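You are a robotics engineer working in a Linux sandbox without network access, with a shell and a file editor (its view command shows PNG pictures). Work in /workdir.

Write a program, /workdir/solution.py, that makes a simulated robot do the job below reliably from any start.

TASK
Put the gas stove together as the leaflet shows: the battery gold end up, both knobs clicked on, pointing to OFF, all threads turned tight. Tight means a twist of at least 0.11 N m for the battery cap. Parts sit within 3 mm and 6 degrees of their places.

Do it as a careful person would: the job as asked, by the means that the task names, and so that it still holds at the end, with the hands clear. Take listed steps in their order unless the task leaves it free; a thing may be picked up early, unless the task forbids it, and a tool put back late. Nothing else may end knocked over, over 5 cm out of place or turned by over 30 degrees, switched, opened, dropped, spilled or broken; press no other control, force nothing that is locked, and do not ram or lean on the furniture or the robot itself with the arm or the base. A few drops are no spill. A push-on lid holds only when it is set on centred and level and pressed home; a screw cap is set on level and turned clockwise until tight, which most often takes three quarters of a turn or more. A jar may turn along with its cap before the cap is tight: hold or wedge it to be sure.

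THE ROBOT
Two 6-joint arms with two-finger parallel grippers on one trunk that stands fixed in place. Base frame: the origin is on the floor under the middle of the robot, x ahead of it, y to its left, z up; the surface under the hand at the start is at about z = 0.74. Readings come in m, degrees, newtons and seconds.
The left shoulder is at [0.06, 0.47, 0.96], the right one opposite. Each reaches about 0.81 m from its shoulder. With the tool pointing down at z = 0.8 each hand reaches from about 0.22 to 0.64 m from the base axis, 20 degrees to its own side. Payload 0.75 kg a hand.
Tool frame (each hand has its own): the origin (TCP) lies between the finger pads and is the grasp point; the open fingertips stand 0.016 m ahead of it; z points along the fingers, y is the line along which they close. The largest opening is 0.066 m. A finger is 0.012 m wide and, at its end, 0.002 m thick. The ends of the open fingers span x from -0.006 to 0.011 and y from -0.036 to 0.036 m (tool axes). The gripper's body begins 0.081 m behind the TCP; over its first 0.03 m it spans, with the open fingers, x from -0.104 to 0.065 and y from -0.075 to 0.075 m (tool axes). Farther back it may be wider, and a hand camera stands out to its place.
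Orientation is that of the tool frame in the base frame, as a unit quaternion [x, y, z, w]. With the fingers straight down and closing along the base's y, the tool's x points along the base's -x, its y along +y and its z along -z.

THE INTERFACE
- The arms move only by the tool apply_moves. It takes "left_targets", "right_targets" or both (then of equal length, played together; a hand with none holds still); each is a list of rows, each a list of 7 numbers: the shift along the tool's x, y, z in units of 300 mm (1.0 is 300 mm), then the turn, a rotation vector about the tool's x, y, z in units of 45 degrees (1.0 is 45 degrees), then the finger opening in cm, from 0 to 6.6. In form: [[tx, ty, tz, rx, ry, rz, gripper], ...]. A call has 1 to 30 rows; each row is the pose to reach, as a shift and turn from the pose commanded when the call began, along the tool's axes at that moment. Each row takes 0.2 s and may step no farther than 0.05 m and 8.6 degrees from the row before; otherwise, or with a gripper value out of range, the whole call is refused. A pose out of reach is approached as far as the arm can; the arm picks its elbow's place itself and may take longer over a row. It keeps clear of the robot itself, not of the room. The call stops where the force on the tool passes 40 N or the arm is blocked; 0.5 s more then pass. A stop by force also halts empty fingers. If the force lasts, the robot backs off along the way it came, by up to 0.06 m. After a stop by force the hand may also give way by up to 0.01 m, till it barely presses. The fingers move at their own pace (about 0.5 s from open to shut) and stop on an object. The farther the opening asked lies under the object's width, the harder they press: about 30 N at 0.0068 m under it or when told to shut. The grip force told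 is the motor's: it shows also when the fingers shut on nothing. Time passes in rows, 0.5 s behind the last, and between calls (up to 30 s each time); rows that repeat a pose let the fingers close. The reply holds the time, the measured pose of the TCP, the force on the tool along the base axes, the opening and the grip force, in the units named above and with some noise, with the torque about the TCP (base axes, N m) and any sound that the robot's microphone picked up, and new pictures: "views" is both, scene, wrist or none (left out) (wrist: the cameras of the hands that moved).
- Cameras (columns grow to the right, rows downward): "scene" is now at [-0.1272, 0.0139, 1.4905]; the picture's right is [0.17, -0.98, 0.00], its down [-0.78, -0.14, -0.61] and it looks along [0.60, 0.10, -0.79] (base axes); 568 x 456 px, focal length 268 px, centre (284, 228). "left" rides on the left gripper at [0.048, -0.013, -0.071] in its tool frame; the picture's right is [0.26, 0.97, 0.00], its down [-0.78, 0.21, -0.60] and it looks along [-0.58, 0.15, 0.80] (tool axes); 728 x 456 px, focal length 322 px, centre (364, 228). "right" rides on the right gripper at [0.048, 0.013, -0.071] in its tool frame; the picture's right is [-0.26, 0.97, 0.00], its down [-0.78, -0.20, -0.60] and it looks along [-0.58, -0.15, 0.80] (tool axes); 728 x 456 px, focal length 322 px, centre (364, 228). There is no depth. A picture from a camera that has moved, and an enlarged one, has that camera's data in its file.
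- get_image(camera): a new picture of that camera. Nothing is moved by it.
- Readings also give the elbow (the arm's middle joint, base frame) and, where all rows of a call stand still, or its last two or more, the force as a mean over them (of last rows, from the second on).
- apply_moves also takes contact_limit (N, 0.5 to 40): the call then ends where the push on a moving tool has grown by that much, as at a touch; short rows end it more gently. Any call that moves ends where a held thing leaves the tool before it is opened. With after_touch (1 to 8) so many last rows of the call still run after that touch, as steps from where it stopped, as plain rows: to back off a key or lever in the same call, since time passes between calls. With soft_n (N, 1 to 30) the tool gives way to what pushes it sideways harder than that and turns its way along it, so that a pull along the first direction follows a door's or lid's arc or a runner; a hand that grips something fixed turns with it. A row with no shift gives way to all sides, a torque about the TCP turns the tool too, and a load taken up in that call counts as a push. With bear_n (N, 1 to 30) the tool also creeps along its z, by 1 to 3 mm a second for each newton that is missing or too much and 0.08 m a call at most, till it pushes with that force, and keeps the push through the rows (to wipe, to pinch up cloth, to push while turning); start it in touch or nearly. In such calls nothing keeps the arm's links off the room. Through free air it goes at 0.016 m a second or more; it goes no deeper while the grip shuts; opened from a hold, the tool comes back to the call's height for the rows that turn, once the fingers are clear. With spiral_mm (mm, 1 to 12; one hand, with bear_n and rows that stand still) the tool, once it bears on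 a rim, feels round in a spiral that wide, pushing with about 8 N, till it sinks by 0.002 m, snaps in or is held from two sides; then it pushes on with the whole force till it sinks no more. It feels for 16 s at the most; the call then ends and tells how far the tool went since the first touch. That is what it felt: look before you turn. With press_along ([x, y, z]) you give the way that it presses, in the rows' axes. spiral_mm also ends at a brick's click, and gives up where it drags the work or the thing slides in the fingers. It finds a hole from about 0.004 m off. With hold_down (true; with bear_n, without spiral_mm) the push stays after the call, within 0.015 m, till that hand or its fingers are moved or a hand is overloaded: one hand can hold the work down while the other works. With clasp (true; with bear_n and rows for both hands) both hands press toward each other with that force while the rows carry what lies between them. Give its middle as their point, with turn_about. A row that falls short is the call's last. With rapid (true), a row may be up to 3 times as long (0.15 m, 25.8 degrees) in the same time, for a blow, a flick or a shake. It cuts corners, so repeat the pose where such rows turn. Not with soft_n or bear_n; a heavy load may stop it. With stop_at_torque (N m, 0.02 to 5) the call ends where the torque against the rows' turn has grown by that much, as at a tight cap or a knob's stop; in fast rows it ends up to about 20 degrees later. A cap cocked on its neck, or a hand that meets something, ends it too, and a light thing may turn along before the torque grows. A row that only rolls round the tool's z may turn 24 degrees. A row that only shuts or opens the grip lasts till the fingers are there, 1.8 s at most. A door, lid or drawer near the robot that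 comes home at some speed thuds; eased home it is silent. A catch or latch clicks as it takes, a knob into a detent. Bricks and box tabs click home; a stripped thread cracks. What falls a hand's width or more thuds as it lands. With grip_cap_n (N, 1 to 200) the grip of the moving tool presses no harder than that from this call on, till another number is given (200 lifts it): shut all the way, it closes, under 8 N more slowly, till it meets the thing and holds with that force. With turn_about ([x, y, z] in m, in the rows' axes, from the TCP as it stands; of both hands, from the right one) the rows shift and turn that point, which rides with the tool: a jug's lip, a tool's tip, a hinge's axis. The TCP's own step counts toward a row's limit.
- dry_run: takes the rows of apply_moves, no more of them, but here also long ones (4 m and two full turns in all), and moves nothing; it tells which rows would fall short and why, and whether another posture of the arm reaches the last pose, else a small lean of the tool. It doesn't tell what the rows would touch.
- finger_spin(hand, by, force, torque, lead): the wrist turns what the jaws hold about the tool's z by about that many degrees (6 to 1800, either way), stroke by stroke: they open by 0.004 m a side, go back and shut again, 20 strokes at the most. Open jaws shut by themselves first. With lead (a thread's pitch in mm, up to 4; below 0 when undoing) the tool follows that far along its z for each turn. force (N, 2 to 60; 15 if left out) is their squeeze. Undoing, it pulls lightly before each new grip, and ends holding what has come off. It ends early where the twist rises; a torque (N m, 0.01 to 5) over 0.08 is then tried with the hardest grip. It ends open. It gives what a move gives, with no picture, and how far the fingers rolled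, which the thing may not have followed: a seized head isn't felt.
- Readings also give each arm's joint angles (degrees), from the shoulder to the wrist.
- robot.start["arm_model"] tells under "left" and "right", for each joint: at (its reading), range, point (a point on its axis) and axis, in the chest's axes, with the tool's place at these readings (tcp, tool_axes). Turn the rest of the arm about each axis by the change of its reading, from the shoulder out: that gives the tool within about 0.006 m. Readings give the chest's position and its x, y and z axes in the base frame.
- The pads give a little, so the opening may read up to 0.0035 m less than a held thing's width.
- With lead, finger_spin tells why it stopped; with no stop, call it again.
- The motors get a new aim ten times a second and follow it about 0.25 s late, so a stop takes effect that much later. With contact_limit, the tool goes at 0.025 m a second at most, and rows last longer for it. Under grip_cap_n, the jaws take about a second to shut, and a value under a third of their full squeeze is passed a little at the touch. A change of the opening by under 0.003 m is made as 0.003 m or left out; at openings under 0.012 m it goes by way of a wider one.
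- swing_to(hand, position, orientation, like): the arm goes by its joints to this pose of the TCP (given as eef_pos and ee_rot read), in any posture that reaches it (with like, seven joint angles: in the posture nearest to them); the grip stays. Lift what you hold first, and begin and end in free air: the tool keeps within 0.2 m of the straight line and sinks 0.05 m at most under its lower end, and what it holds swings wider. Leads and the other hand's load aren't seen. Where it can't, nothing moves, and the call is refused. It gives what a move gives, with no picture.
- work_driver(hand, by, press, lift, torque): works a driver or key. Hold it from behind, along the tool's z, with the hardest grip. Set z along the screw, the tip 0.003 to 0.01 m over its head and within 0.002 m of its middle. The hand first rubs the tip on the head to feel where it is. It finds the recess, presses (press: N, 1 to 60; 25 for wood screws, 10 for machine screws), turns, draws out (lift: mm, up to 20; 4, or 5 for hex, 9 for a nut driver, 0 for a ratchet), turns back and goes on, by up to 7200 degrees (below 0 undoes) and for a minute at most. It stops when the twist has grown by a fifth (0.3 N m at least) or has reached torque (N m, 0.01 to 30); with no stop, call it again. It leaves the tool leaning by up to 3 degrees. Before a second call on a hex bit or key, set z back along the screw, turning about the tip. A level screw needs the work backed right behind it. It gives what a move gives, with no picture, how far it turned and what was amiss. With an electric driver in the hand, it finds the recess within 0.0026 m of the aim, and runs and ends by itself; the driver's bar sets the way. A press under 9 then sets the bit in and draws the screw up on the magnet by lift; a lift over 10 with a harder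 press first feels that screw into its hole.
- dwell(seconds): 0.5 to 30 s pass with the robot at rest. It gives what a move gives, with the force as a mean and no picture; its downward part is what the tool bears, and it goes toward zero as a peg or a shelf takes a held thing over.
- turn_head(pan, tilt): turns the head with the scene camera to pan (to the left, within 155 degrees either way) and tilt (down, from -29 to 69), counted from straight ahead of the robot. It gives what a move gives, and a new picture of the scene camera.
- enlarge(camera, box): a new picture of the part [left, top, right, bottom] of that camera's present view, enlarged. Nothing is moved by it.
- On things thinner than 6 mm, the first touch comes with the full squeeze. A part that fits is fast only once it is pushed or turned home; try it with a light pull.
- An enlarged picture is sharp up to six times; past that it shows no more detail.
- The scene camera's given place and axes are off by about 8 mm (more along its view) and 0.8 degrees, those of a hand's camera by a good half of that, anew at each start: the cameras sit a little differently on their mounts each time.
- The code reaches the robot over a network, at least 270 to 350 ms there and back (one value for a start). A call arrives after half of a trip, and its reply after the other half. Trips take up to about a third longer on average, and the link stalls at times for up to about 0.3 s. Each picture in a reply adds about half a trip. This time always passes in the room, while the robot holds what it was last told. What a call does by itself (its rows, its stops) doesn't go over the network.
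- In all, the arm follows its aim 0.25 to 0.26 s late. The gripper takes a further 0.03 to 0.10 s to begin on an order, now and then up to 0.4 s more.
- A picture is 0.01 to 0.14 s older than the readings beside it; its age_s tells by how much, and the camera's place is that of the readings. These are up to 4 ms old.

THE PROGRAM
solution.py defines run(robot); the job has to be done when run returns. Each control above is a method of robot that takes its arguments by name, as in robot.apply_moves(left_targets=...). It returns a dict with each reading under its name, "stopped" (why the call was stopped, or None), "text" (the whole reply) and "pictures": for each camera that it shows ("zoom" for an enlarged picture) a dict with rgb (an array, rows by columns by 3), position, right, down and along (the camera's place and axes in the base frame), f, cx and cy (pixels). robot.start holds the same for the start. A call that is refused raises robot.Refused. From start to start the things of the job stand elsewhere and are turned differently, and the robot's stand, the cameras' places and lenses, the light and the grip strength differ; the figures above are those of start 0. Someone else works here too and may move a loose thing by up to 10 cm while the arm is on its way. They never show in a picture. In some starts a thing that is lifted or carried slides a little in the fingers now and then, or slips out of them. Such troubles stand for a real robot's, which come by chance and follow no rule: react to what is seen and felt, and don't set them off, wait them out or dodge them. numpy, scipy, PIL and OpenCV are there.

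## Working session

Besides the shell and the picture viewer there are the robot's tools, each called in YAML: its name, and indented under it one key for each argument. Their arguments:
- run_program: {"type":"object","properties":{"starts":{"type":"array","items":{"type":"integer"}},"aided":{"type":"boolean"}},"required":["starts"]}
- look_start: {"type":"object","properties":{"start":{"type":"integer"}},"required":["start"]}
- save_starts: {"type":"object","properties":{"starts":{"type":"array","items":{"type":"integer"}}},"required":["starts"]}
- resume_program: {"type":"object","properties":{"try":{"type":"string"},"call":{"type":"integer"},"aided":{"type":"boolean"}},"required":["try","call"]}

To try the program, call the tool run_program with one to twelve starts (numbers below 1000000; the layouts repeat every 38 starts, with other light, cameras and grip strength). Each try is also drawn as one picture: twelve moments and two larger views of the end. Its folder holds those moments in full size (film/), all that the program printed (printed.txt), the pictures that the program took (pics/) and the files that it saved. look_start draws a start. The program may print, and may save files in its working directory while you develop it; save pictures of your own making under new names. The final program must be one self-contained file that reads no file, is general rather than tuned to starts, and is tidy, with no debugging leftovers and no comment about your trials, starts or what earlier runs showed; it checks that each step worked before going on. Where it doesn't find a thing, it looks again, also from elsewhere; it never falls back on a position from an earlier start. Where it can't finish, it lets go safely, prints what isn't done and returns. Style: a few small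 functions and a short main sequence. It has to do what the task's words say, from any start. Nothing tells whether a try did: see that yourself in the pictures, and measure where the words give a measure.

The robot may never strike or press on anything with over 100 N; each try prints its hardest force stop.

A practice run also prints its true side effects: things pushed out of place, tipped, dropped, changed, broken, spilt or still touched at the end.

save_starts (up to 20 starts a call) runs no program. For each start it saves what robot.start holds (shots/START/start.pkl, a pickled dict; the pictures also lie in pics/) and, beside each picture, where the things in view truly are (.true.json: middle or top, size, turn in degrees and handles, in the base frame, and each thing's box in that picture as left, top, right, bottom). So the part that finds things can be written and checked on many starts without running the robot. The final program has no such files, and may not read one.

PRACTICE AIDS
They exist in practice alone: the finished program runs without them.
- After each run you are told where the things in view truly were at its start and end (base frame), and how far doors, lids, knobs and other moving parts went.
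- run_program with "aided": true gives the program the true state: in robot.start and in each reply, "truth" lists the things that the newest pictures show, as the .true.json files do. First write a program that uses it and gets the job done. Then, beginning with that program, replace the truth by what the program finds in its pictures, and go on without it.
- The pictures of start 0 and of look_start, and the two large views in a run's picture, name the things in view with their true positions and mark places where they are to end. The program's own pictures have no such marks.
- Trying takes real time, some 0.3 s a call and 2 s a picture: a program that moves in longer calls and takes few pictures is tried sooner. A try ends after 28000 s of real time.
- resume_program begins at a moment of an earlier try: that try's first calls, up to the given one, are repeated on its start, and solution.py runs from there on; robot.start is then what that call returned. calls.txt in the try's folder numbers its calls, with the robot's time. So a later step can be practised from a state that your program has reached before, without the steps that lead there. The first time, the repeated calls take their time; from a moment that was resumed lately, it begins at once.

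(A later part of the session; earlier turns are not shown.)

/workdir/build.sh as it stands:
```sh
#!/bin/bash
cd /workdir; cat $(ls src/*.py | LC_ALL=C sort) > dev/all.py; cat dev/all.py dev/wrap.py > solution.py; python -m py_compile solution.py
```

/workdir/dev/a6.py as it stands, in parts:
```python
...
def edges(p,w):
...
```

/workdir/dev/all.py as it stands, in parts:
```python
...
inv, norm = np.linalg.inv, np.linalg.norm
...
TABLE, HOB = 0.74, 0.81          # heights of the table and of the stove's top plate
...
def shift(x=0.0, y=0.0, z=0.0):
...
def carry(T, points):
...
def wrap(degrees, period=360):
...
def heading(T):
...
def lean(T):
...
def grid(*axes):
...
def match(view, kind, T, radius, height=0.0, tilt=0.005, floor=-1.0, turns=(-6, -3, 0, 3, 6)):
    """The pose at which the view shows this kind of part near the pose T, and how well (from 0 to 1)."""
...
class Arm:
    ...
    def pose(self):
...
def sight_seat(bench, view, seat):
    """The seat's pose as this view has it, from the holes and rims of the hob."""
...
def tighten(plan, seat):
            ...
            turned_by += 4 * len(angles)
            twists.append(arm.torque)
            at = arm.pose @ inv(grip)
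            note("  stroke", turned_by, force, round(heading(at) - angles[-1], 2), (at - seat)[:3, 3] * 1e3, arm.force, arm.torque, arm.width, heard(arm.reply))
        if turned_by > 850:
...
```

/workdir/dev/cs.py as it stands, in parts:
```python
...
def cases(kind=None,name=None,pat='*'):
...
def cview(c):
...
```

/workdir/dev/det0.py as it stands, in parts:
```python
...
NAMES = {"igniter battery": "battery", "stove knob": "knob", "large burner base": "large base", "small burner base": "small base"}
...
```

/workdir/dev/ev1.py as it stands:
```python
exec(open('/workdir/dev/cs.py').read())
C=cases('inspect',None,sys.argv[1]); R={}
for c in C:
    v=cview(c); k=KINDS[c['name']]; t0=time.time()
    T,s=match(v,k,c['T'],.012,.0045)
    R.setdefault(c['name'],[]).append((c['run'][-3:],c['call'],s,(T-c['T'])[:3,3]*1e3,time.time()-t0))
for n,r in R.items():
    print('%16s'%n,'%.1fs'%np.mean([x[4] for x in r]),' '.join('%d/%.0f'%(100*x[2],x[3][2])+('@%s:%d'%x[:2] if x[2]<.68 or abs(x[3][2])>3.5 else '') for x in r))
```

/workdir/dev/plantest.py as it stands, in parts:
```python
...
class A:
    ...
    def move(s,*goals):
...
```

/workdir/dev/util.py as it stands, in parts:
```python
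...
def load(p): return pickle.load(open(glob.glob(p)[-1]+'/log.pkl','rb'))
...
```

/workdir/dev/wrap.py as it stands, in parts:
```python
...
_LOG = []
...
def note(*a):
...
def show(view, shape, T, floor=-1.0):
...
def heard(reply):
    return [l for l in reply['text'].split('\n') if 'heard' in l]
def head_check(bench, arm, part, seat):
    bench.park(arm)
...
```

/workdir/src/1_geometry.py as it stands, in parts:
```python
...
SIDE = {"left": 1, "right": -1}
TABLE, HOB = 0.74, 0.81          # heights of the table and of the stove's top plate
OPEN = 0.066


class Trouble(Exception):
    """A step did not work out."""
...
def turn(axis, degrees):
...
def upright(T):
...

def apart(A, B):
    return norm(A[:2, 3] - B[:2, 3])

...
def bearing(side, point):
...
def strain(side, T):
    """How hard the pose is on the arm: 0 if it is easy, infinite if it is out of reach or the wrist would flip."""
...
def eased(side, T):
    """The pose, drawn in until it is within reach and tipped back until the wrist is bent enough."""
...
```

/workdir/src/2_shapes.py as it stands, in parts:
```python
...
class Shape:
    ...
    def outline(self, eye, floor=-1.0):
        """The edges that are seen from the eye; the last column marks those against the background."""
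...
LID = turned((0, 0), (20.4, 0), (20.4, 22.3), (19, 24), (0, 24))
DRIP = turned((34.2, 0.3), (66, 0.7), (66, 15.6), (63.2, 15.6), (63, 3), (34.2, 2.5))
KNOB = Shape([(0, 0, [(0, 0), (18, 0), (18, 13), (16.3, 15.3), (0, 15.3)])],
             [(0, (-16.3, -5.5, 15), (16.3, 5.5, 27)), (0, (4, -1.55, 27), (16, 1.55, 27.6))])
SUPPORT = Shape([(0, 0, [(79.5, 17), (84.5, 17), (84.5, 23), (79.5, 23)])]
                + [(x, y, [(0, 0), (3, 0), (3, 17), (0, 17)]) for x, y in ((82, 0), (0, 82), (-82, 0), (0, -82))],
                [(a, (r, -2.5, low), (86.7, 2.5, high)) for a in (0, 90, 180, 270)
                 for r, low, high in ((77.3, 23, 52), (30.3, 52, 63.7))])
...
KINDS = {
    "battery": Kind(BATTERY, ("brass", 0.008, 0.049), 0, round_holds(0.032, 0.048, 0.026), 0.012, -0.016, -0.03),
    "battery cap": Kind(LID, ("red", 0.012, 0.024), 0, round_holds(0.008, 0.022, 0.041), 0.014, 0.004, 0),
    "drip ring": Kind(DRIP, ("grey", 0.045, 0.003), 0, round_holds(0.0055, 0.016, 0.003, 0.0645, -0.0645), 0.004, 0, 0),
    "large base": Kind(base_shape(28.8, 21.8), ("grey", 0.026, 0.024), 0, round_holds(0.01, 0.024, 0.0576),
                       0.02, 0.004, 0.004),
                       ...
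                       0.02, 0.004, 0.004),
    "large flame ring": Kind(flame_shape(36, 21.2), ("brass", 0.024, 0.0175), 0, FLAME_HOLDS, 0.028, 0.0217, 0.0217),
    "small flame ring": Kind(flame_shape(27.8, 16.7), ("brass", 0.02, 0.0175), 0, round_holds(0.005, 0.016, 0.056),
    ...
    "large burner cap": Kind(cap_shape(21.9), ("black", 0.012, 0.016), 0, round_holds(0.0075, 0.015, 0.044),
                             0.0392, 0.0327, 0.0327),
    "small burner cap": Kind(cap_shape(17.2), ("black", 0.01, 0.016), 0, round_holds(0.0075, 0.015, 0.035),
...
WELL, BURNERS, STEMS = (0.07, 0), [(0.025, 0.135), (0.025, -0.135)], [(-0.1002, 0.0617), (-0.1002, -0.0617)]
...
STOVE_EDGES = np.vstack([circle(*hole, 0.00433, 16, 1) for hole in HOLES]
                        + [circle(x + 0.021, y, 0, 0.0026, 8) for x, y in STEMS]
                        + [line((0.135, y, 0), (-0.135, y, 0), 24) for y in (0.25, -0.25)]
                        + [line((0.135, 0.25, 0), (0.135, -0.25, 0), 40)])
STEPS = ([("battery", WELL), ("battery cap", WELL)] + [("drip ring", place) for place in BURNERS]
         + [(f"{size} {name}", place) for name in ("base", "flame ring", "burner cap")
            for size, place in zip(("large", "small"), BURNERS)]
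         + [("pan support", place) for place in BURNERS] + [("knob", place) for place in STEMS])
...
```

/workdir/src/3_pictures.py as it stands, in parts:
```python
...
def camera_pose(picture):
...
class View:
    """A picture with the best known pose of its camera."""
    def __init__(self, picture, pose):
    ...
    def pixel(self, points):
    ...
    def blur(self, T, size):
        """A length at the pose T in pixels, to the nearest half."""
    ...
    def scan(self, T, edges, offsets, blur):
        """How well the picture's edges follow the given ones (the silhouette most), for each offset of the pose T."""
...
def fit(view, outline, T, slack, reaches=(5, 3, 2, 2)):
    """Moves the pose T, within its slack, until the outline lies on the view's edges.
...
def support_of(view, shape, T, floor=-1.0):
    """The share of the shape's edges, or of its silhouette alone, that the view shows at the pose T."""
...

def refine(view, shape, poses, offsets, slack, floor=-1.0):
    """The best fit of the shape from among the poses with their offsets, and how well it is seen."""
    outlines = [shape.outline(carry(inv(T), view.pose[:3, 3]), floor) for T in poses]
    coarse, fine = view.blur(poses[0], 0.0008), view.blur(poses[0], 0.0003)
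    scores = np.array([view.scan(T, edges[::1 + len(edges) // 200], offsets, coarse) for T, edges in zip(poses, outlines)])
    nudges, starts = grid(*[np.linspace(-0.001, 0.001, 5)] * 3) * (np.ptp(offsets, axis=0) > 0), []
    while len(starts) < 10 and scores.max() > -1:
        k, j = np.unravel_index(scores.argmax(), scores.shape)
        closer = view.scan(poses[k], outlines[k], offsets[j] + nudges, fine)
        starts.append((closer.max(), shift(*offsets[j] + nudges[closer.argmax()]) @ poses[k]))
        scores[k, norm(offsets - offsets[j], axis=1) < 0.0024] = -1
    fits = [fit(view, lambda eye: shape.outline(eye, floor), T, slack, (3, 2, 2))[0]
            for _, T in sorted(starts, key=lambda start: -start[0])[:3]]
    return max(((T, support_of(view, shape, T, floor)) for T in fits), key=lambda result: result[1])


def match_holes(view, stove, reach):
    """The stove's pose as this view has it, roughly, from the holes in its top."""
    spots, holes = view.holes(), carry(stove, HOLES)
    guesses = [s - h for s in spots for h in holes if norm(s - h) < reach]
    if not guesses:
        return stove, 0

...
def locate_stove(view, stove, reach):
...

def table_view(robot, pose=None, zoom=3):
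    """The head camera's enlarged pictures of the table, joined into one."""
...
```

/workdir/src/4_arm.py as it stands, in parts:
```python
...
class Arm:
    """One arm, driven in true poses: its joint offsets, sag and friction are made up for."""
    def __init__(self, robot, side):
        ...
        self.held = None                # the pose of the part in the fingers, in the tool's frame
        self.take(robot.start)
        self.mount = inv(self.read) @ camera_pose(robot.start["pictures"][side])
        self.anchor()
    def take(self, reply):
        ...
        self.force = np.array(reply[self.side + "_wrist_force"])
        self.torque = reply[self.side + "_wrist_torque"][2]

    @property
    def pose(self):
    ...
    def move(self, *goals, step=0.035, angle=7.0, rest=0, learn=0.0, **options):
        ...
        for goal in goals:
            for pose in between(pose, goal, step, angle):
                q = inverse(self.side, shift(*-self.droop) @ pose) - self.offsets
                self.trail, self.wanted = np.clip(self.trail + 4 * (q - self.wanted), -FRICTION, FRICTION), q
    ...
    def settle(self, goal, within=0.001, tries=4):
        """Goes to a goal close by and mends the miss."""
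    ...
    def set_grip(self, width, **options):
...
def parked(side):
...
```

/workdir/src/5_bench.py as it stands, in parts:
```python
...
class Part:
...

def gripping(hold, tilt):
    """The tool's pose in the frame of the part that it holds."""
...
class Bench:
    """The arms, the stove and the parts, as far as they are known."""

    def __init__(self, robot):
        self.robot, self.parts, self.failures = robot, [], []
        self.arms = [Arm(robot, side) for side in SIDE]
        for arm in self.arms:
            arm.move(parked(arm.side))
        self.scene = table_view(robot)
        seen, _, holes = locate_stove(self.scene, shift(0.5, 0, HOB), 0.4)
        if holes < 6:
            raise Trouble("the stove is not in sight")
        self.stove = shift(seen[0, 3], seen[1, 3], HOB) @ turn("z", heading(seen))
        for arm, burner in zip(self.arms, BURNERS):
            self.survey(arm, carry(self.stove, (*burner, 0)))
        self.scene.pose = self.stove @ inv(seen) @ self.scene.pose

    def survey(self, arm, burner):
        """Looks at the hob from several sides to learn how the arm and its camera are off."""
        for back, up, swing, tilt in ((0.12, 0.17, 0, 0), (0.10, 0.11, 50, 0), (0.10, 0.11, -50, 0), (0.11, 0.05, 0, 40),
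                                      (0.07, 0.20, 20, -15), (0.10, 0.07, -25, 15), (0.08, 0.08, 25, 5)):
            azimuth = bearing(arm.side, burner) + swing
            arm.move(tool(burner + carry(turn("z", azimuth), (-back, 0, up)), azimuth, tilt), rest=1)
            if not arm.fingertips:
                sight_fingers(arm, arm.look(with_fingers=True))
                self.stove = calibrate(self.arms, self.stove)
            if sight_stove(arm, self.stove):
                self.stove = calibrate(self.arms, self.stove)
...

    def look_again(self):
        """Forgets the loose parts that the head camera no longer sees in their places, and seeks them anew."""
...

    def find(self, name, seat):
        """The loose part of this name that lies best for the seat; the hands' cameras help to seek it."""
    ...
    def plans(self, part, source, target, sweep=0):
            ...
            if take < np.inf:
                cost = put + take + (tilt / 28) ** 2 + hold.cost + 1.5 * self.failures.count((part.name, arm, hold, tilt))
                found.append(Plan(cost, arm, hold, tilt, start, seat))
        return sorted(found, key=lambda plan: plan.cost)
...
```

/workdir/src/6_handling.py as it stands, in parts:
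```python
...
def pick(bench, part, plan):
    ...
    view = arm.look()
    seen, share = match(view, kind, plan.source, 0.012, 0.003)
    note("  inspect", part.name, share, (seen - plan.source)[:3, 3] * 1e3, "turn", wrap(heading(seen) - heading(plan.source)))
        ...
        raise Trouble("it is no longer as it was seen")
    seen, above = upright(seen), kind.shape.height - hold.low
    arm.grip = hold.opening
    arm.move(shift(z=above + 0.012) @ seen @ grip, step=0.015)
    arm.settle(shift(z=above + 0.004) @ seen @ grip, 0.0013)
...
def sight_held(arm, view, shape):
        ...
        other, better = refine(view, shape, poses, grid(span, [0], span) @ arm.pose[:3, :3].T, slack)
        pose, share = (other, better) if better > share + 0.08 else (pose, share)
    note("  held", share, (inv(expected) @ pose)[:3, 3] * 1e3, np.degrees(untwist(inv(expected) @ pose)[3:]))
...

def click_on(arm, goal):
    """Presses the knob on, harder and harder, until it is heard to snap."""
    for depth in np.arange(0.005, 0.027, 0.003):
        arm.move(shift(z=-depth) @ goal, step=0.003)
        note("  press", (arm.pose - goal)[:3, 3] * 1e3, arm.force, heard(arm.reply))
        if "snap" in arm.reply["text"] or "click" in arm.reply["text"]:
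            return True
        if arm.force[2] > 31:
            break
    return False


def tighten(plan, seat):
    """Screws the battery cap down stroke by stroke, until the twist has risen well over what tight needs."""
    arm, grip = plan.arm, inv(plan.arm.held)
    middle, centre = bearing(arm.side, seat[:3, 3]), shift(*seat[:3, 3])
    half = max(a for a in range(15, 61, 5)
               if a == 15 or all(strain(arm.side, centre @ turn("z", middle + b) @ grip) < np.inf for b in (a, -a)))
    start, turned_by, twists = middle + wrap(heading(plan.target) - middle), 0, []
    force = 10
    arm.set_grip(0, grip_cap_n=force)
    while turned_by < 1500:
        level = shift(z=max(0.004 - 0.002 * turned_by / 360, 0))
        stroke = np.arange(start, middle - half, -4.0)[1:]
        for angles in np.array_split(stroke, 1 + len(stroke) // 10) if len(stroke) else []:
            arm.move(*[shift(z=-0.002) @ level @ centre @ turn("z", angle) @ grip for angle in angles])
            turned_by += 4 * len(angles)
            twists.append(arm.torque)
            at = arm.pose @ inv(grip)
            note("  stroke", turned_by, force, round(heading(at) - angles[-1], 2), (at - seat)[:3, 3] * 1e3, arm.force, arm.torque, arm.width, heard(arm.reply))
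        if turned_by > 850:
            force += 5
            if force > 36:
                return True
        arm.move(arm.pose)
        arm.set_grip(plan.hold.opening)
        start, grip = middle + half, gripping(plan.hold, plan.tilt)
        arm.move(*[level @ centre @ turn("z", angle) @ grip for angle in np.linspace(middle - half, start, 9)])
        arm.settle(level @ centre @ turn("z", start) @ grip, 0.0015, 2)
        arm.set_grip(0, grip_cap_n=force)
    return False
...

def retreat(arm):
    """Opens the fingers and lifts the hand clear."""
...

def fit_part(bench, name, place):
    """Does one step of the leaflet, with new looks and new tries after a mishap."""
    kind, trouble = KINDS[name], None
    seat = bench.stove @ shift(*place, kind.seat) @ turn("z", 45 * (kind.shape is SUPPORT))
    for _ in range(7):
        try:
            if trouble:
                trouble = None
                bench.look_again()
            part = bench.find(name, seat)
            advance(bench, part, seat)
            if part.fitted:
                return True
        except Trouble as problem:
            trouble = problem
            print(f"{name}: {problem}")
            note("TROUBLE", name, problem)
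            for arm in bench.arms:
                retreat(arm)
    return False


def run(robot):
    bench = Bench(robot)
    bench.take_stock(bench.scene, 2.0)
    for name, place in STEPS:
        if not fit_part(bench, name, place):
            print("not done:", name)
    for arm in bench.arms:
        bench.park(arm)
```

```bash
cd /workdir && export OMP_NUM_THREADS=1 && python - <<'E'
p='src/3_pictures.py'; s=open(p).read()
old=s[s.index("def refine("):s.index("def match_holes(")]
new='''def refine(view, shape, poses, offsets, slack, floor=-1.0):
    """The best fit of the shape from among the poses with their offsets, and how well it is seen."""
    def doubt(T):
        return 15 * abs(T[2, 3] - poses[0][2, 3])

    outlines = [shape.outline(carry(inv(T), view.pose[:3, 3]), floor) for T in poses]
    coarse, fine = view.blur(poses[0], 0.0008), view.blur(poses[0], 0.0003)
    scores = np.array([view.scan(T, edges[::1 + len(edges) // 200], offsets, coarse) for T, edges in zip(poses, outlines)])
    scores -= 10 * abs(offsets[:, 2])
    nudges, starts = grid(*[np.linspace(-0.001, 0.001, 5)] * 3) * (np.ptp(offsets, axis=0) > 0), []
    while len(starts) < 10 and scores.max() > -1:
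        k, j = np.unravel_index(scores.argmax(), scores.shape)
        closer = view.scan(poses[k], outlines[k], offsets[j] + nudges, fine)
        start = shift(*offsets[j] + nudges[closer.argmax()]) @ poses[k]
        starts.append((doubt(start) - closer.max(), start))
        scores[k, norm(offsets - offsets[j], axis=1) < 0.0024] = -1
    fits = [fit(view, lambda eye: shape.outline(eye, floor), T, slack, (3, 2, 2))[0]
            for _, T in sorted(starts, key=lambda entry: entry[0])[:3]]
    return max(((T, support_of(view, shape, T, floor)) for T in fits), key=lambda entry: entry[1] - doubt(entry[0]))


'''
s=s.replace(old,new); open(p,'w').write(s)
E
./build.sh; python dev/ev1.py '011*'
cat > dev/ev2.py <<'E'
exec(open('/workdir/dev/cs.py').read())
C=cases('sits',None,sys.argv[1]); R={}
class B: pass
for c in C:
    v=cview(c); k=KINDS[c['name']]; b=B(); b.stove=c['stove']
    seen=sight_seat(b,v,c['T'])
    T,s=match(v,k,seen,.009,tilt=.05 if k.shape in (DRIP,SUPPORT) else .005,floor=k.entry-k.seat)
    nm={v:k for k,v in NAMES.items()}.get(c['name'],c['name'])
    tr=[t for t in c['truth'] if t['name']==nm]
    t=min(tr,key=lambda t:norm(np.array(t['centre'][:2])-c['T'][:2,3])) if tr else None
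    R.setdefault(c['name'],[]).append('%s:%d %d (%.1f %.1f)%s%s [z%.1f t%.0f]'%(c['run'][-2:],c['call'],100*s,*(T-seen)[:2,3]*1e3,' l%.1f'%lean(T) if k.shape in (DRIP,SUPPORT) else '',' h%.1f'%wrap(heading(T)-heading(seen)) if k.period else '',(t['centre'][2]-c['T'][2,3]-k.shape.height/2)*1e3 if t else 99,t['tilt'] if t else 99))
for n,r in R.items():
    print(n); print('   ',' | '.join(r))
E
python dev/ev2.py '011*'
```

```text
         battery 0.1s 95/-1 91/-1 90/-0
     battery cap 0.1s 89/-1 87/-2 97/-0 71/-0 73/1 88/1 92/0 72/1 73/0
       drip ring 0.1s 66/-0@t77:236 77/-0 80/-0 89/-0 85/0 71/0 77/0 67/-2@t82:583 79/-0 88/-1
      large base 0.1s 79/0 83/1 84/-1 74/-2 76/0 64/2@t82:687
      small base 0.1s 70/-1 75/-0 85/1 68/1 67/-1@t82:711 74/1
large flame ring 0.1s 85/-0 88/0 94/-1 93/1 82/1 81/0
small flame ring 0.1s 86/0 90/0 86/1 89/0 75/-2 89/0
large burner cap 0.1s 81/-0 84/-0 77/-1 97/-0 93/0
small burner cap 0.1s 66/-1@t77:753 94/-0 92/-0 88/-1 89/-0
     pan support 0.7s 80/1 75/1 79/1 75/-0 84/-0 85/3 71/1 72/1 71/0 79/1 76/0 69/-1 82/0
            knob 0.2s 88/-1 84/-0 86/-1 80/-1 82/-0 92/-0 84/1 80/-1 87/1 84/1 84/1 78/-0 82/0 64/1@t82:1561 92/0 92/-0
battery
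    77:67 96 (-0.1 -0.4) [z0.0 t0] | 78:65 94 (-1.0 -0.3) [z0.0 t0] | 82:68 97 (-0.6 -0.4) [z0.0 t0]
battery cap
    77:234 100 (0.3 -0.3) [z-0.0 t0] | 78:215 100 (0.1 -0.1) [z-0.0 t0] | 82:414 100 (0.3 -0.5) [z-0.0 t0]
drip ring
    77:254 92 (-0.2 -1.1) l0.6 [z0.2 t0] | 77:275 94 (1.4 -0.0) l0.5 [z0.2 t0] | 77:311 89 (0.2 0.1) l0.4 [z0.2 t0] | 77:345 94 (1.1 -0.1) l0.6 [z0.2 t0] | 77:380 93 (-1.1 0.3) l0.5 [z0.2 t0] | 78:248 89 (0.7 -1.2) l0.6 [z0.2 t0] | 78:269 98 (-1.2 -0.4) l0.5 [z0.2 t0] | 82:604 92 (-0.4 0.1) l0.6 [z0.2 t0] | 82:637 91 (-0.1 -0.2) l0.7 [z0.2 t0] | 82:666 89 (-0.2 0.4) l0.5 [z0.2 t0]
large base
    77:424 88 (0.3 -0.0) [z-0.0 t0] | 78:290 87 (-0.2 0.0) [z-0.0 t0] | 78:328 87 (-0.2 0.1) [z-0.0 t0] | 82:709 86 (0.1 0.4) [z-0.0 t0]
small base
    77:449 81 (-0.4 -0.1) [z-0.0 t0] | 77:484 80 (0.9 -0.2) [z-0.0 t0] | 78:373 81 (0.5 0.3) [z-0.0 t0] | 82:757 80 (0.2 -0.4) [z-0.0 t0]
large flame ring
    77:524 82 (0.8 -1.2) [z-0.5 t0] | 78:399 91 (-1.1 0.0) [z-0.5 t0] | 82:803 90 (0.4 -0.2) [z-0.5 t0] | 82:836 94 (-0.8 1.1) [z-0.5 t0]
small flame ring
    77:564 96 (0.4 1.8) [z-0.5 t0] | 78:441 92 (-1.2 -0.9) [z-0.5 t0] | 82:882 98 (-0.4 -1.1) [z-0.5 t0]
large burner cap
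    77:607 95 (1.0 -1.4) [z-0.7 t0] | 78:464 99 (-1.5 -1.9) [z-0.7 t0] | 82:926 97 (-0.6 0.8) [z-0.7 t0]
small burner cap
    77:779 95 (-1.0 1.2) [z-0.7 t0] | 78:680 100 (-1.4 -0.9) [z-0.7 t0] | 82:1108 92 (-1.3 -1.4) [z-0.7 t0]
pan support
    77:971 82 (1.2 -1.3) l0.1 h0.1 [z0.1 t0] | 77:1004 81 (-0.0 -1.3) l0.1 h-0.1 [z0.1 t0] | 77:1029 81 (1.7 1.4) l0.2 h-0.0 [z0.1 t0] | 77:1076 81 (-0.7 -1.6) l0.2 h-0.1 [z0.1 t0] | 78:703 83 (1.4 -1.4) l0.1 h-0.1 [z0.1 t0] | 78:760 83 (0.8 -1.2) l0.0 h-0.3 [z0.1 t0] | 78:783 81 (0.7 0.1) l0.2 h0.2 [z0.1 t0] | 78:815 78 (0.1 0.7) l0.2 h0.5 [z0.1 t0] | 82:1263 83 (0.5 1.1) l0.1 h-0.2 [z0.1 t0] | 82:1291 82 (2.0 1.1) l0.1 h-0.0 [z0.1 t0]
knob
    77:1111 80 (1.2 -0.3) h1.8 [z0.2 t0] | 77:1151 86 (1.3 0.4) h1.6 [z0.2 t0] | 77:1190 86 (1.2 0.6) h0.5 [z0.2 t0] | 78:848 85 (1.8 -0.0) h-2.1 [z2.2 t0] | 78:888 82 (1.2 -0.3) h2.7 [z0.2 t0] | 78:917 80 (1.1 0.5) h-2.7 [z0.2 t0] | 82:1325 89 (1.4 -0.9) h0.4 [z0.2 t0] | 82:1363 81 (2.6 -0.4) h1.3 [z2.2 t0] | 82:1402 83 (2.6 -0.6) h-2.2 [z2.2 t0] | 82:1440 88 (2.3 -1.0) h-0.3 [z2.2 t0] | 82:1480 94 (1.4 -0.9) h1.6 [z0.2 t0] | 82:1517 91 (1.4 -1.0) h0.0 [z0.2 t0] | 82:1555 80 (2.3 -0.5) h0.8 [z2.2 t0] | 82:1769 97 (1.4 -0.0) h-1.0 [z0.2 t0]
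```

```bash
cd /workdir && export OMP_NUM_THREADS=1 && python - <<'E'
p='src/2_shapes.py'; s=open(p).read()
s=s.replace("0.0217, 0.0217","0.0212, 0.0212").replace("0.0392, 0.0327, 0.0327","0.0387, 0.032, 0.032").replace("0.028, 0.0212","0.0278, 0.0212")
open(p,'w').write(s)
E
./build.sh
cat > dev/ev2.py <<'E'
exec(open('/workdir/dev/cs.py').read())
C=cases('sits',None,sys.argv[1]); R={}
class B: pass
for c in C:
    v=cview(c); k=KINDS[c['name']]; b=B(); b.stove=c['stove']; c['T'][2,3]=HOB+k.seat
    seen=sight_seat(b,v,c['T'])
    T,s=match(v,k,seen,.009,tilt=.1,floor=k.entry-k.seat)
    R.setdefault(c['name'],[]).append('%d (%.1f %.1f) l%.1f%s'%(100*s,*(T-seen)[:2,3]*1e3,lean(T),' h%.0f'%wrap(heading(T)-heading(seen)) if k.period else ''))
for n,r in R.items():
    print(n,'  ',' | '.join(r))
E
python dev/ev2.py '011*'; grep -h -B3 TRUE runs/011_start78/notes.txt | grep -A3 "sits knob" | cut -c1-150 | head
```

```text
battery    95 (-0.4 -0.6) l0.5 | 92 (-1.4 -0.3) l0.6 | 96 (-1.1 -0.6) l0.7
battery cap    100 (0.0 -0.3) l0.6 | 100 (-0.1 -0.1) l0.6 | 100 (0.0 -0.5) l0.7
drip ring    92 (-0.2 -1.1) l0.6 | 94 (1.4 -0.0) l0.5 | 89 (0.2 0.1) l0.4 | 94 (1.1 -0.1) l0.6 | 92 (-1.1 0.3) l0.5 | 89 (0.7 -1.2) l0.6 | 98 (-1.2 -0.4) l0.5 | 91 (-0.4 0.1) l0.7 | 91 (-0.1 -0.2) l0.7 | 90 (-0.2 0.4) l0.5
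large base    88 (0.4 0.0) l0.7 | 87 (-0.0 0.1) l1.0 | 87 (0.1 0.2) l0.9 | 85 (0.3 0.5) l0.7
small base    80 (-0.0 0.0) l1.0 | 79 (1.2 -0.2) l1.1 | 79 (1.0 0.4) l1.3 | 76 (0.5 -0.3) l1.1
large flame ring    81 (1.1 -1.1) l0.2 | 96 (-0.9 0.1) l0.4 | 92 (0.8 -0.2) l0.0 | 96 (-0.6 1.1) l0.3
small flame ring    95 (0.8 1.7) l0.2 | 97 (-0.8 -1.0) l0.3 | 92 (-0.1 -1.1) l0.4
large burner cap    94 (1.5 -1.2) l0.4 | 98 (-1.0 -1.8) l0.4 | 95 (-0.1 0.9) l0.5
small burner cap    85 (0.2 1.0) l1.2 | 100 (-0.5 -1.1) l0.9 | 87 (-0.3 -1.6) l1.0
pan support    81 (1.2 -1.3) l0.1 h0 | 81 (-0.0 -1.3) l0.1 h-0 | 81 (1.7 1.3) l0.2 h-0 | 81 (-0.7 -1.6) l0.2 h-0 | 82 (1.4 -1.4) l0.1 h-0 | 83 (0.8 -1.2) l0.0 h-0 | 81 (0.7 0.1) l0.2 h0 | 78 (0.1 0.7) l0.2 h0 | 83 (0.5 1.1) l0.1 h-0 | 82 (2.0 1.1) l0.1 h-0
knob    83 (0.9 -0.4) l1.1 h1 | 86 (1.2 0.2) l0.8 h1 | 87 (1.0 0.6) l0.8 h1 | 88 (1.5 0.1) l0.9 h-2 | 89 (0.8 -0.3) l1.4 h-1 | 86 (0.7 0.5) l1.3 h-3 | 91 (1.0 -1.1) l1.0 h0 | 81 (2.6 -0.4) l0.1 h1 | 86 (2.3 -0.6) l0.6 h-2 | 93 (1.9 -1.0) l0.9 h-0 | 92 (1.0 -1.0) l1.1 h2 | 93 (0.9 -1.1) l1.2 h-0 | 91 (2.0 -0.5) l0.8 h1 | 97 (1.0 -0.1) l1.0 h-1
[846]   sits knob 0.65 [ 0.74 -0.05  0.19] lean 0.0776 turn -6.03 [-0.53  0.3  -0.12]
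[848]   sits knob 0.7 [1.75 0.19 0.  ] lean 0.0145 turn -7.09 [-0.4  -0.05 -0.11]
[848]   TRUE [0.2  0.3  2.35] 0 -94.0
--
[881]   press [ 1.09 -0.01 -2.21] [-6.2  9.5 21.3] ['heard: snap']
[886]   sits knob 0.59 [ 0.8  -0.26 -0.25] lean 0.0572 turn -2.45 [-0.36  0.05 -0.19]
[888]   sits knob 0.84 [ 1.01 -0.11  0.  ] lean 0.0268 turn -2.28 [-0.39 -0.01 -0.12]
[888]   TRUE [ 0.2  -0.7   0.35] 0 -89.0
--
[909]   press [ 1.59  1.73 -1.95] [-1.7 -4.4 15.2] ['heard: snap']
```

```bash
cd /workdir && export OMP_NUM_THREADS=1 && python - <<'E'
def sub(p, old, new):
    s=open(p).read(); assert old in s, (p, old); open(p,'w').write(s.replace(old,new,1))
def between(p, a, b, new):
    s=open(p).read(); i=s.index(a); j=s.index(b,i) if b else len(s); open(p,'w').write(s[:i]+new+s[j:])

sub('src/1_geometry.py','OPEN = 0.066\n','OPEN = 0.066                     # the fingers\' widest opening\nZOOM = 3                         # enlargement of the head camera\'s view of the table\n')
sub('src/1_geometry.py','''def apart(A, B):''','''def steadied(T):
    """A measured pose, set upright unless it clearly leans."""
    return T if lean(T) > 3 else upright(T)


def apart(A, B):''')
between('src/3_pictures.py','def table_view(',None,'''def table_view(robot, overview, pose):
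    """The head camera's enlarged pictures of the table, joined into one."""
    height, width = overview["rgb"].shape[:2]
    corners = View(overview, pose).pixel([(x, y, TABLE) for x in (0.2, 0.92) for y in (-0.68, 0.72)])
    left, top = np.maximum(corners.min(0), 0).astype(int)
    right, bottom = np.minimum(corners.max(0), (width, height)).astype(int)
    w, h = width / ZOOM, height / ZOOM
    joined = {"rgb": np.zeros((ZOOM * height, ZOOM * width, 3), np.uint8)}
    joined.update({key: ZOOM * overview[key] for key in ("f", "cx", "cy")})
    for u in np.linspace(left, right - w, int(np.ceil((right - left) / (w - 4)))):
        for v in np.linspace(top, bottom - h, int(np.ceil((bottom - top) / (h - 4)))):
            tile = robot.enlarge(camera="scene", box=[u, v, u + w, v + h])["pictures"]["zoom"]
            k = joined["f"] / tile["f"]
            warp = np.array([[k, 0, joined["cx"] - k * (tile["cx"] - 0.5) - 0.5],
                             [0, k, joined["cy"] - k * (tile["cy"] - 0.5) - 0.5]])
            cv2.warpAffine(tile["rgb"], warp, (ZOOM * width, ZOOM * height), joined["rgb"], cv2.INTER_LINEAR,
                           cv2.BORDER_TRANSPARENT)
    return View(joined, pose)


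''')
# arm
sub('src/4_arm.py','''        self.take(robot.start)
''','''        self.snapped = False
        self.take(robot.start)
''')
sub('src/4_arm.py','''        self.torque = reply[self.side + "_wrist_torque"][2]
''','''        self.torque = reply[self.side + "_wrist_torque"][2]
        self.snapped |= "snap" in reply["text"].partition("heard:")[2]
''')
sub('src/4_arm.py','''            for pose in between(pose, goal, step, angle):
                q =''','''            for pose in [eased(self.side, T) for T in between(pose, goal, step, angle)]:
                q =''')
# bench
between('src/5_bench.py','    def __init__(self, robot):\n        self.robot, self.parts','    def survey(','''    def __init__(self, robot):
        self.robot, self.parts, self.failures = robot, [], []
        self.arms = [Arm(robot, side) for side in SIDE]
        self.overview, self.scene, self.stove = robot.start["pictures"]["scene"], None, None

    def find_stove(self):
        """Finds the stove with the head camera, and sets the arms and all cameras right by it."""
        for arm in self.arms:
            arm.move(parked(arm.side))
        for tilt in (None, 52, 45, 60):
            if tilt:
                self.overview = self.robot.turn_head(pan=0, tilt=tilt)["pictures"]["scene"]
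            self.scene = table_view(self.robot, self.overview, camera_pose(self.overview))
            seen, _, holes = locate_stove(self.scene, shift(0.5, 0, HOB), 0.4)
            if holes >= 6:
                break
        else:
            raise Trouble("the stove is not in sight")
        self.stove = on_hob(seen)
        for arm, burner in zip(self.arms, BURNERS):
            self.survey(arm, carry(self.stove, (*burner, 0)))
        self.scene.pose = self.stove @ inv(seen) @ self.scene.pose

''')
sub('src/5_bench.py','''def gripping(hold, tilt):''','''def on_hob(T):
    return shift(T[0, 3], T[1, 3], HOB) @ turn("z", heading(T))


def gripping(hold, tilt):''')
between('src/5_bench.py','    def look_again(','    def find(','''    def seat(self, name, place):
        return self.stove @ shift(*place, KINDS[name].seat) @ turn("z", 45 * (KINDS[name].shape is SUPPORT))

    def close_view(self, point):
        """The head camera's enlarged picture of one place, with both arms out of the way."""
        for arm in self.arms:
            self.park(arm)
        u, v = self.scene.pixel(point) / ZOOM
        picture = self.robot.enlarge(camera="scene", box=[u - 47, v - 38, u + 47, v + 38])["pictures"]["zoom"]
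        return View(picture, self.scene.pose)

    def follow_stove(self):
        rough, holes = match_holes(self.scene, self.stove, 0.12)
        if holes >= 4:
            stove = fit(self.scene, lambda eye: STOVE_EDGES, on_hob(rough), [0.005, 0.005, 0, 0, 0, 0.02])[0]
            for part in self.parts:
                part.pose = stove @ inv(self.stove) @ part.pose if part.fitted else part.pose
            note("stove moved", (stove - self.stove)[:3, 3] * 1e3, heading(stove) - heading(self.stove))
            self.stove = stove

    def look_again(self, name, place):
        """Forgets the loose parts that the head camera no longer sees in their places, and seeks them anew."""
        for arm in self.arms:
            self.park(arm)
        self.scene = table_view(self.robot, self.overview, self.scene.pose)
        self.follow_stove()
        kind, seat = KINDS[name], self.seat(name, place)
        for part in [part for part in self.parts if not part.fitted]:
            pose, share = match(self.scene, part.kind, part.pose, 0.006)
            if share > 0.62 and (part.name != name or apart(pose, seat) > 0.02):
                part.pose = upright(pose)
            else:
                note("lost", part.name, share)
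                self.parts.remove(part)
        if name in self.missing():
            turns = np.arange(15) * kind.period / 15
            pose, share = match(self.scene, kind, seat, 0.021, tilt=0.15, floor=kind.entry - kind.seat, turns=turns)
            note("at seat", name, share, (pose - seat)[:3, 3] * 1e3, lean(pose))
            if share > 0.62:
                self.parts.append(Part(name, steadied(pose)))
        self.take_stock(self.scene, 2.0)

''')
sub('src/5_bench.py','''                cost = put + take + (tilt / 28) ** 2 + hold.cost + 1.5 * self.failures.count((part.name, arm, hold, tilt))
''','''                cost = put + take + (tilt / 28) ** 2 + hold.cost + 0.8 * (hold.across * SIDE[arm.side] > 0.01)
                cost += 1.5 * self.failures.count((part.name, arm, hold, tilt))
''')
# handling
p='src/6_handling.py'
sub(p,'''match(view, kind, plan.source, 0.012, 0.003)''','''match(view, kind, plan.source, 0.012, 0.0045, 0.005 + np.radians(lean(plan.source)))''')
sub(p,'''    seen, above = upright(seen), kind.shape.height - hold.low
    arm.grip = hold.opening
''','''    seen, above = steadied(seen), kind.shape.height - hold.low
    arm.grip, arm.snapped = hold.opening, False
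''')
sub(p,'''if better > share + 0.08 else''','''if better > max(share + 0.15, 0.7) else''')
between(p,'def click_on(','def retreat(','''def click_on(arm, goal):
    """Presses the knob on, harder and harder, until it is heard to snap."""
    for depth in np.arange(0.005, 0.046, 0.003):
        if arm.snapped or arm.force[2] > 32:
            break
        arm.move(shift(z=-depth) @ goal, step=0.003)
        note("  press", (arm.pose - goal)[:3, 3] * 1e3, arm.force, heard(arm.reply))
    return arm.snapped


def tighten(plan, goal):
    """Screws the battery cap down stroke by stroke, until the twist has risen well over what tight needs."""
    arm, grip, cap = plan.arm, inv(plan.arm.held), goal @ plan.arm.held
    middle, centre = bearing(arm.side, cap[:3, 3]), shift(*cap[:3, 3])
    half = max(a for a in range(15, 61, 5)
               if a == 15 or all(strain(arm.side, centre @ turn("z", middle + b) @ grip) < np.inf for b in (a, -a)))
    start, turned_by = middle + wrap(heading(cap) - middle), 0

    def at(angle, press=0.0):
        height = max(centre[2, 3] - HOB - PITCH * turned_by / 360, 0)
        return shift(*centre[:2, 3], HOB + height - press) @ turn("z", angle) @ grip

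    while turned_by < 1500:
        arm.set_grip(0, grip_cap_n=21)
        stroke = np.arange(start, middle - half, -4.0)[1:]
        for angles in np.array_split(stroke, 1 + len(stroke) // 10) if len(stroke) else []:
            arm.move(*[at(angle, 0.002) for angle in angles])
            turned_by += 4 * len(angles)
            note("  stroke", turned_by, ((arm.pose @ inv(grip))[:3, 3] - [*centre[:2, 3], HOB]) * 1e3, arm.force, arm.torque, arm.width, heard(arm.reply))
            if arm.torque > TIGHT:
                return True
        arm.move(arm.pose)
        arm.set_grip(plan.hold.opening)
        start, grip = middle + half, gripping(plan.hold, plan.tilt)
        arm.move(*[at(angle) for angle in np.linspace(middle - half, start, 9)])
        arm.settle(at(start), 0.0015, 2)
    return False


def sits(bench, kind, seat):
    """Whether the head camera sees a part of this kind level in the seat."""
    view = bench.close_view(seat[:3, 3])
    seen = sight_seat(bench, view, seat)
    pose, share = match(view, kind, seen, 0.009, tilt=0.1, floor=kind.entry - kind.seat)
    note("  sits", [n for n in KINDS if KINDS[n] is kind][0], share, (pose - seen)[:3, 3] * 1e3, "lean", lean(pose), "turn", wrap(heading(pose) - heading(seen)), (seen - seat)[:3, 3] * 1e3)
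    show(view, kind.shape, pose, kind.entry - kind.seat)
    head_check(bench, kind, seat)
    return (share > 0.6 and apart(pose, seen) < 0.003 and np.radians(lean(pose)) * kind.shape.radius < 0.0016
            and abs(wrap(heading(pose) - heading(seen))) < 6)


def advance(bench, part, seat):
    """Carries the part once: into its seat, or to a spot from which it can be got there."""
    shape, there = part.kind.shape, apart(part.pose, seat) < 0.005
    if there and shape not in (LID, KNOB) and sits(bench, part.kind, seat):
        part.pose, part.fitted = seat, True
        return
    plan, direct = bench.route(part, seat)
    arm = plan.arm
    bench.failures.append((part.name, arm, plan.hold, plan.tilt))
    pick(bench, part, plan)
    try:
        if not direct:
            put_down(bench, part, plan, plan.target)
        elif there and (shape is LID or shape is KNOB and abs(wrap(heading(part.pose) - heading(seat))) < 10):
            goal = arm.pose
        else:
            goal = insert(bench, part, plan)
    except Trouble:
        if arm.held is not None and holding(arm, plan.hold):
            put_down(bench, part, plan, plan.source)
        raise
    if direct:
        part.pose = plan.target
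        fast = tighten(plan, goal) if shape is LID else shape is not KNOB or click_on(arm, goal)
        let_go(part, plan)
        part.fitted = fast and sits(bench, part.kind, plan.target)
        if not part.fitted:
            raise Trouble("it does not sit right" if fast else "it is not fast")
    bench.failures.pop()


''')
between(p,'def fit_part(',None,'''def fit_part(bench, name, place):
    """Does one step of the leaflet, with a new look and a new try after each mishap."""
    mishap = False
    for _ in range(8):
        try:
            if mishap:
                bench.look_again(name, place)
            mishap, seat = False, bench.seat(name, place)
            part = bench.find(name, seat)
            advance(bench, part, seat)
            if part.fitted:
                return
        except Trouble as trouble:
            mishap = True
            print(f"{name}: {trouble}")
            note("TROUBLE", name, trouble)
            for arm in bench.arms:
                retreat(arm)
    raise Trouble(f"the {name} could not be fitted")


def run(robot):
    bench, steps = Bench(robot), list(STEPS)
    try:
        bench.find_stove()
        bench.take_stock(bench.scene, 2.0)
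        while steps:
            fit_part(bench, *steps[0])
            steps.pop(0)
        print("The stove is put together.")
    except Trouble as trouble:
        for arm in bench.arms:
            retreat(arm)
        print(f"Stopped, as {trouble}. Not done:", ", ".join(name for name, _ in steps))


''')
sub('src/1_geometry.py','ZOOM = 3 ','PITCH, TIGHT = 0.002, 0.24       # the battery cap\'s thread, and the twist read (with friction) when it is tight\nZOOM = 3 ')
between('dev/wrap.py','def head_check(',None,'''def head_check(bench, kind, seat):
    name = [n for n in KINDS if KINDS[n] is kind][0]
    tr = [t for t in _LOG[-1][2].get('truth', []) if t['name'].split()[-1] == name.split()[-1] and t['name'].split()[0] in (name.split()[0], 'igniter', 'stove')]
    c = [t for t in bench.robot.start.get('truth', []) if t['name'] == 'gas stove']
    if tr and c:
        place = np.array([c[0]['centre'][0], c[0]['centre'][1] + .011, HOB]) + (inv(bench.stove) @ seat)[:3, 3] + [0, 0, kind.shape.height / 2]
        t = min(tr, key=lambda t: norm(t['centre'] - place))
        note('  TRUE', (t['centre'] - place) * 1e3, t['tilt'], t['yaw'])
''')
E
./build.sh; grep -h "stroke" runs/011_start78/notes.txt | cut -c1-110 | sed -n '14,40p'; python - <<'E'
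import pickle
L=pickle.load(open('/workdir/runs/011_start78/log.pkl','rb'))
print(repr(L[881][2]['text'])); print(repr(L[0][2].get('text'))[:100])
E
cat dev/plantest.py
```

```text
[129]   stroke 476 10 0.06 [ 1.19  0.47 -0.09] [12.5 10.4 -0.7] 0.08 0.0398 []
[130]   stroke 508 10 0.29 [-0.16  0.53  0.02] [-7.7 -9.1  1. ] 0.09 0.0399 []
[136]   stroke 544 10 0.02 [ 0.08 -0.39 -0.31] [11.1  9.3 -0.6] 0.07 0.0398 []
[137]   stroke 576 10 0.44 [-1.42  0.47 -0.35] [-7.1 -7.7 -0.3] 0.11 0.0398 []
[144]   stroke 612 10 0.16 [-0.37 -0.82 -1.41] [ 8.9  6.2 -0.1] 0.03 0.0398 []
[145]   stroke 644 10 0.15 [-0.96  0.39 -1.59] [-11.3 -10.8   2.1] 0.08 0.0398 []
[151]   stroke 680 10 0.19 [1.56 0.95 1.4 ] [5.  3.2 0.4] 0.07 0.0401 []
[152]   stroke 712 10 0.13 [0.9  0.73 1.47] [ -9.  -10.7   0.8] 0.16 0.0401 []
[158]   stroke 748 10 0.12 [1.3  1.25 0.06] [ 7.3  4.8 -2.3] 0.2 0.0399 []
[159]   stroke 780 10 0.29 [-0.28  0.91 -0.58] [-9.2 -9.4  1.2] 0.18 0.0401 []
[165]   stroke 816 10 0.25 [ 0.27  0.42 -2.33] [8.7 6.7 0.1] 0.13 0.0399 []
[166]   stroke 848 10 0.26 [-0.56  1.17 -2.29] [-6.3 -7.5 -0.2] 0.17 0.0399 []
[172]   stroke 884 10 0.38 [ 0.16  0.57 -1.91] [ 9.9  7.2 -0.6] 0.15 0.0399 []
[173]   stroke 916 10 0.14 [-0.73  0.96 -1.81] [ -9.6 -10.4   1.2] 0.19 0.0399 []
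[179]   stroke 952 15 0.35 [ 0.44  0.62 -0.33] [8.  6.1 0.1] 0.31 0.0399 []
[180]   stroke 984 15 0.37 [-0.04  1.14 -0.7 ] [ -7.9 -10.3   1.9] 0.25 0.0399 []
[186]   stroke 1020 20 0.23 [ 0.05  0.11 -1.13] [ 8.9  6.2 -1.1] 0.24 0.0398 []
[187]   stroke 1052 20 0.31 [-0.45  1.04 -1.23] [-10.2 -10.2   1.3] 0.25 0.0396 []
[193]   stroke 1088 25 0.47 [-0.06  0.11 -1.22] [10.3  8.  -0.4] 0.28 0.0394 []
[194]   stroke 1120 25 0.38 [-5.39  0.59 -1.33] [-16.4 -15.9   4.1] 0.46 0.0389 []
[200]   stroke 1156 30 0.71 [1.11 0.77 0.71] [9.1 6.8 0. ] 0.42 0.0396 []
[201]   stroke 1188 30 0.77 [1.13 1.16 0.45] [ -8.  -10.    0.9] 0.4 0.0394 []
[207]   stroke 1224 35 0.24 [ 1.35  1.28 -0.62] [11.8  8.7 -0.7] 0.42 0.0394 []
[208]   stroke 1256 35 0.58 [-0.23  1.01 -1.09] [-10.5 -11.3   2.6] 0.33 0.0394 []
"t: 1648.9\nleft_eef_pos: [0.4132, 0.0031, 0.8424]\nleft_ee_rot: [-0.032, 0.992, -0.004, 0.121]\nleft_wrist_force: [-6.2, 9.5, 21.3]\nleft_wrist_torque: [0.28, 0.44, 0.04]\nleft_width: 0.0109\nleft_grip_force: 29.3\nleft_joint angles: [56.8, 49.6, 0.0, 54.5, -12.4, 68.7, 64.3]\nleft_elbow: [0.2062, 0.2471, 1.109]\nright_eef_pos: [0.3011, -0.4725, 1.1503]\nright_ee_rot: [0.029, 0.999, -0.022, 0.023]\nright_wrist_force: [0.1, -0.2, 0.8]\nright_wrist_torque: [0.0, 0.0, 0.03]\nright_width: 0.066\nright_grip_force: 0.0\nright_joint angles: [1.6, -21.4, 0.0, 94.2, -2.7, 104.8, 4.2]\nright_elbow: [0.006, -0.4719, 1.2609]\nleft joints allow a turn about the tool's z of: [240.0, -110.0]\nchest position: [-0.0005, 0.0003, 0.96]\nchest axes: [[1.0, 0.0, 0.0004], [0.0, 1.0, -0.0002], [-0.0004, 0.0002, 1.0]]\nhead pan, tilt: [-3.0, 47.5]\nheard: snap"
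't: 0.0\nleft_eef_pos: [0.3252, 0.1384, 0.9874]\nleft_ee_rot: [0.001, 1.0, 0.008, -0.007]\nleft_wris
import sys,time,json,pickle
exec(open('/workdir/dev/all.py').read())
NAMES = {"igniter battery": "battery", "stove knob": "knob", "large burner base": "large base", "small burner base": "small base"}
np.set_printoptions(suppress=True,linewidth=200,precision=0)
def note(*a): pass
class A:
    def __init__(s,side): s.side=side; s.pose=parked(side); s.adrift=False; s.bad=[]; s.width=.03
    def move(s,*goals):
        for g in goals:
            for T in between(s.pose,g,.035,7):
                q=inverse(s.side,T); r=norm(T[:3,3]-HAND*T[:3,2]-shoulder(s.side))
                if r>.6 or abs(q[3])>90 or q[4]<8 or q[4]>124 or q[1]>69 or q[1]<-103 or q[2]>177 or abs(q[5])>172: s.bad.append((round(r,3),q))
            s.pose=g
for s in map(int,sys.argv[1:]):
    th=json.load(open(f'/workdir/shots/{s}/pics/000_scene.true.json'))['things']
    b=Bench.__new__(Bench); b.arms=[A('left'),A('right')]; b.parts=[]; b.failures=[]
    c=[t for t in th if t['name']=='gas stove'][0]['centre']; b.stove=shift(c[0],c[1]+.011,HOB)
    for t in th:
        name=NAMES.get(t['name'],t['name'])
        if name in KINDS: b.parts.append(Part(name,shift(*t['centre'][:2],TABLE)@turn('z',t['yaw']+(45 if name=='pan support' else 90))))
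    out=[]; t0=time.time()
    for name,place in STEPS:
        c=[p for p in b.parts if p.name==name and not p.fitted]
        if not c: out.append('?'); continue
        part=max(c,key=lambda p:p.pose[1,3]*np.sign(place[1])); kind=part.kind
        seat=b.stove@shift(*place,kind.seat)@turn('z',45*(kind.shape is SUPPORT)); o=''
        for k in range(4):
            try: plan,direct=b.route(part,seat)
            except Trouble: o+='XXXX '+name; break
            o+='%s%d(%.0f)'%(plan.arm.side[0],plan.tilt,plan.cost)+('R' if plan.hold.angle==45 else '')
            g=gripping(plan.hold,plan.tilt); a=plan.arm
            b.travel(a,viewing(plan.source@g,part)); a.move(plan.source@g); a.held=inv(g)
            b.travel(a,shift(z=(kind.entry-kind.seat if direct else .004)+.012)@plan.target@g,part); a.move(plan.target@g,viewing(plan.target@g,part))
            part.pose=plan.target
            for a in b.arms:
                if a.bad: o+='!!%s%d%s'%(a.side[0],len(a.bad),a.bad[len(a.bad)//2]); a.bad=[]
            if direct: break
        part.fitted=True; part.pose=seat; out.append(o)
    print(s,' '.join(out),round(time.time()-t0),flush=True)
```

```bash
cd /workdir && export OMP_NUM_THREADS=1 && python - <<'E'
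def sub(p, old, new):
    s=open(p).read(); assert old in s, (p, old); open(p,'w').write(s.replace(old,new,1))
p='src/6_handling.py'
sub(p,'grip_cap_n=21','grip_cap_n=28')
sub(p,'start, turned_by = middle + wrap(heading(cap) - middle), 0\n','start, turned_by, twists = middle + wrap(heading(cap) - middle), 0, [0]\n')
sub(p,'''            if arm.torque > TIGHT:
''','''            twists.append(arm.torque)
            if min(twists[-2:]) > TIGHT:
''')
sub('src/1_geometry.py','0.002, 0.24 ','0.002, 0.25 ')
E
./build.sh; (python dev/det1.py 0 > /tmp/d0.txt & python dev/det1.py 1 > /tmp/d1.txt; wait; cat /tmp/d0.txt /tmp/d1.txt); python -m pyflakes dev/all.py 2>&1 | grep -v "'note'\|'show'\|'heard'\|head_check" | head
```

```text
38 b 97/38 | bc 100/0 | dr 83,77/24 | lb 79/45 | sb 74/43 | lfr 94/42 | sfr 94/47 | lbc 100/72 | sbc 100/73 | ps 83,84/17 | k 89,93/22 [2. 2.] 15
40 b 91/46 | bc 100/0 | dr 84,85/39 | lb 86/45 | sb 77/44 | lfr 91/41 | sfr 97/44 | lbc 100/74 | sbc 100/75 | ps 88,84/14 | k 98,93/25 [2. 1.] 15
42 b 100/41 | bc 100/0 | dr 85,86/30 | lb 90/45 | sb 81/54 | lfr 92/42 | sfr 94/37 | lbc 100/81 | sbc 100/70 | ps 82,84/10 | k 96,93/23 [1. 1.] 15
44 b 91/40 | bc 100/28 | dr 85,79/31 | lb 87/39 | sb 81/47 | lfr 95/42 | sfr 90/48 | lbc 100/69 | sbc 100/68 | ps 81,63/9 | k 90,90/26 [2. 1.] 15
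47 b 86/36 | bc 100/35 | dr 80,77/25 | lb 88/39 | sb 93/57 | lfr 94/36 | sfr 94/39 | lbc 100/72 | sbc 100/66 | ps 82,84/13 | k 87,94/20 [2. 2.] 15
49 b 100/51 | bc 100/0 | dr 83,77/27 | lb 74/45 | sb 79/47 | lfr 97/41 | sfr 91/35 | lbc 100/67 | sbc 100/71 | ps 83,83/12 | k 94,89/25 [3. 2.] 14
39 b 93/40 | bc 100/0 | dr 77,69/26 | lb 80/45 | sb 74/44 | lfr 97/44 | sfr 86/41 | lbc 100/80 | sbc 100/78 | ps 81,82/11 | k 81,93/20 [1. 3.] 16
41 b 92/38 | bc 100/0 | dr 80,81/25 | lb 82/45 | sb 72/48 | lfr 92/40 | sfr 92/38 | lbc 100/65 | sbc 100/72 | ps 83,84/8 | k 93,85/27 [1. 1.] 12
43 b 99/57 | bc 100/0 | dr 87,80/30 | lb 87/43 | sb 80/45 | lfr 98/42 | sfr 94/43 | lbc 100/80 | sbc 100/73 | ps 84,84/9 | k 89,98/24 [2. 2.] 15
46 b 95/33 | bc 100/32 | dr 81,77/31 | lb 86/44 | sb 84/49 | lfr 95/35 | sfr 90/35 | lbc 100/64 | sbc 100/66 | ps 83,81/10 | k 0,89/24 [1. 1.] 15
48 b 98/56 | bc 100/0 | dr 85,82/33 | lb 89/43 | sb 89/49 | lfr 93/37 | sfr 91/48 | lbc 100/75 | sbc 100/67 | ps 86,85/7 | k 94,87/24 [1. 2.] 13
50 b 91/39 | bc 100/0 | dr 87,83/28 | lb 86/41 | sb 79/48 | lfr 95/39 | sfr 93/41 | lbc 100/64 | sbc 100/73 | ps 86,84/9 | k 92,94/26 [1. 1.] 15
python3.13: No module named pyflakes
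```

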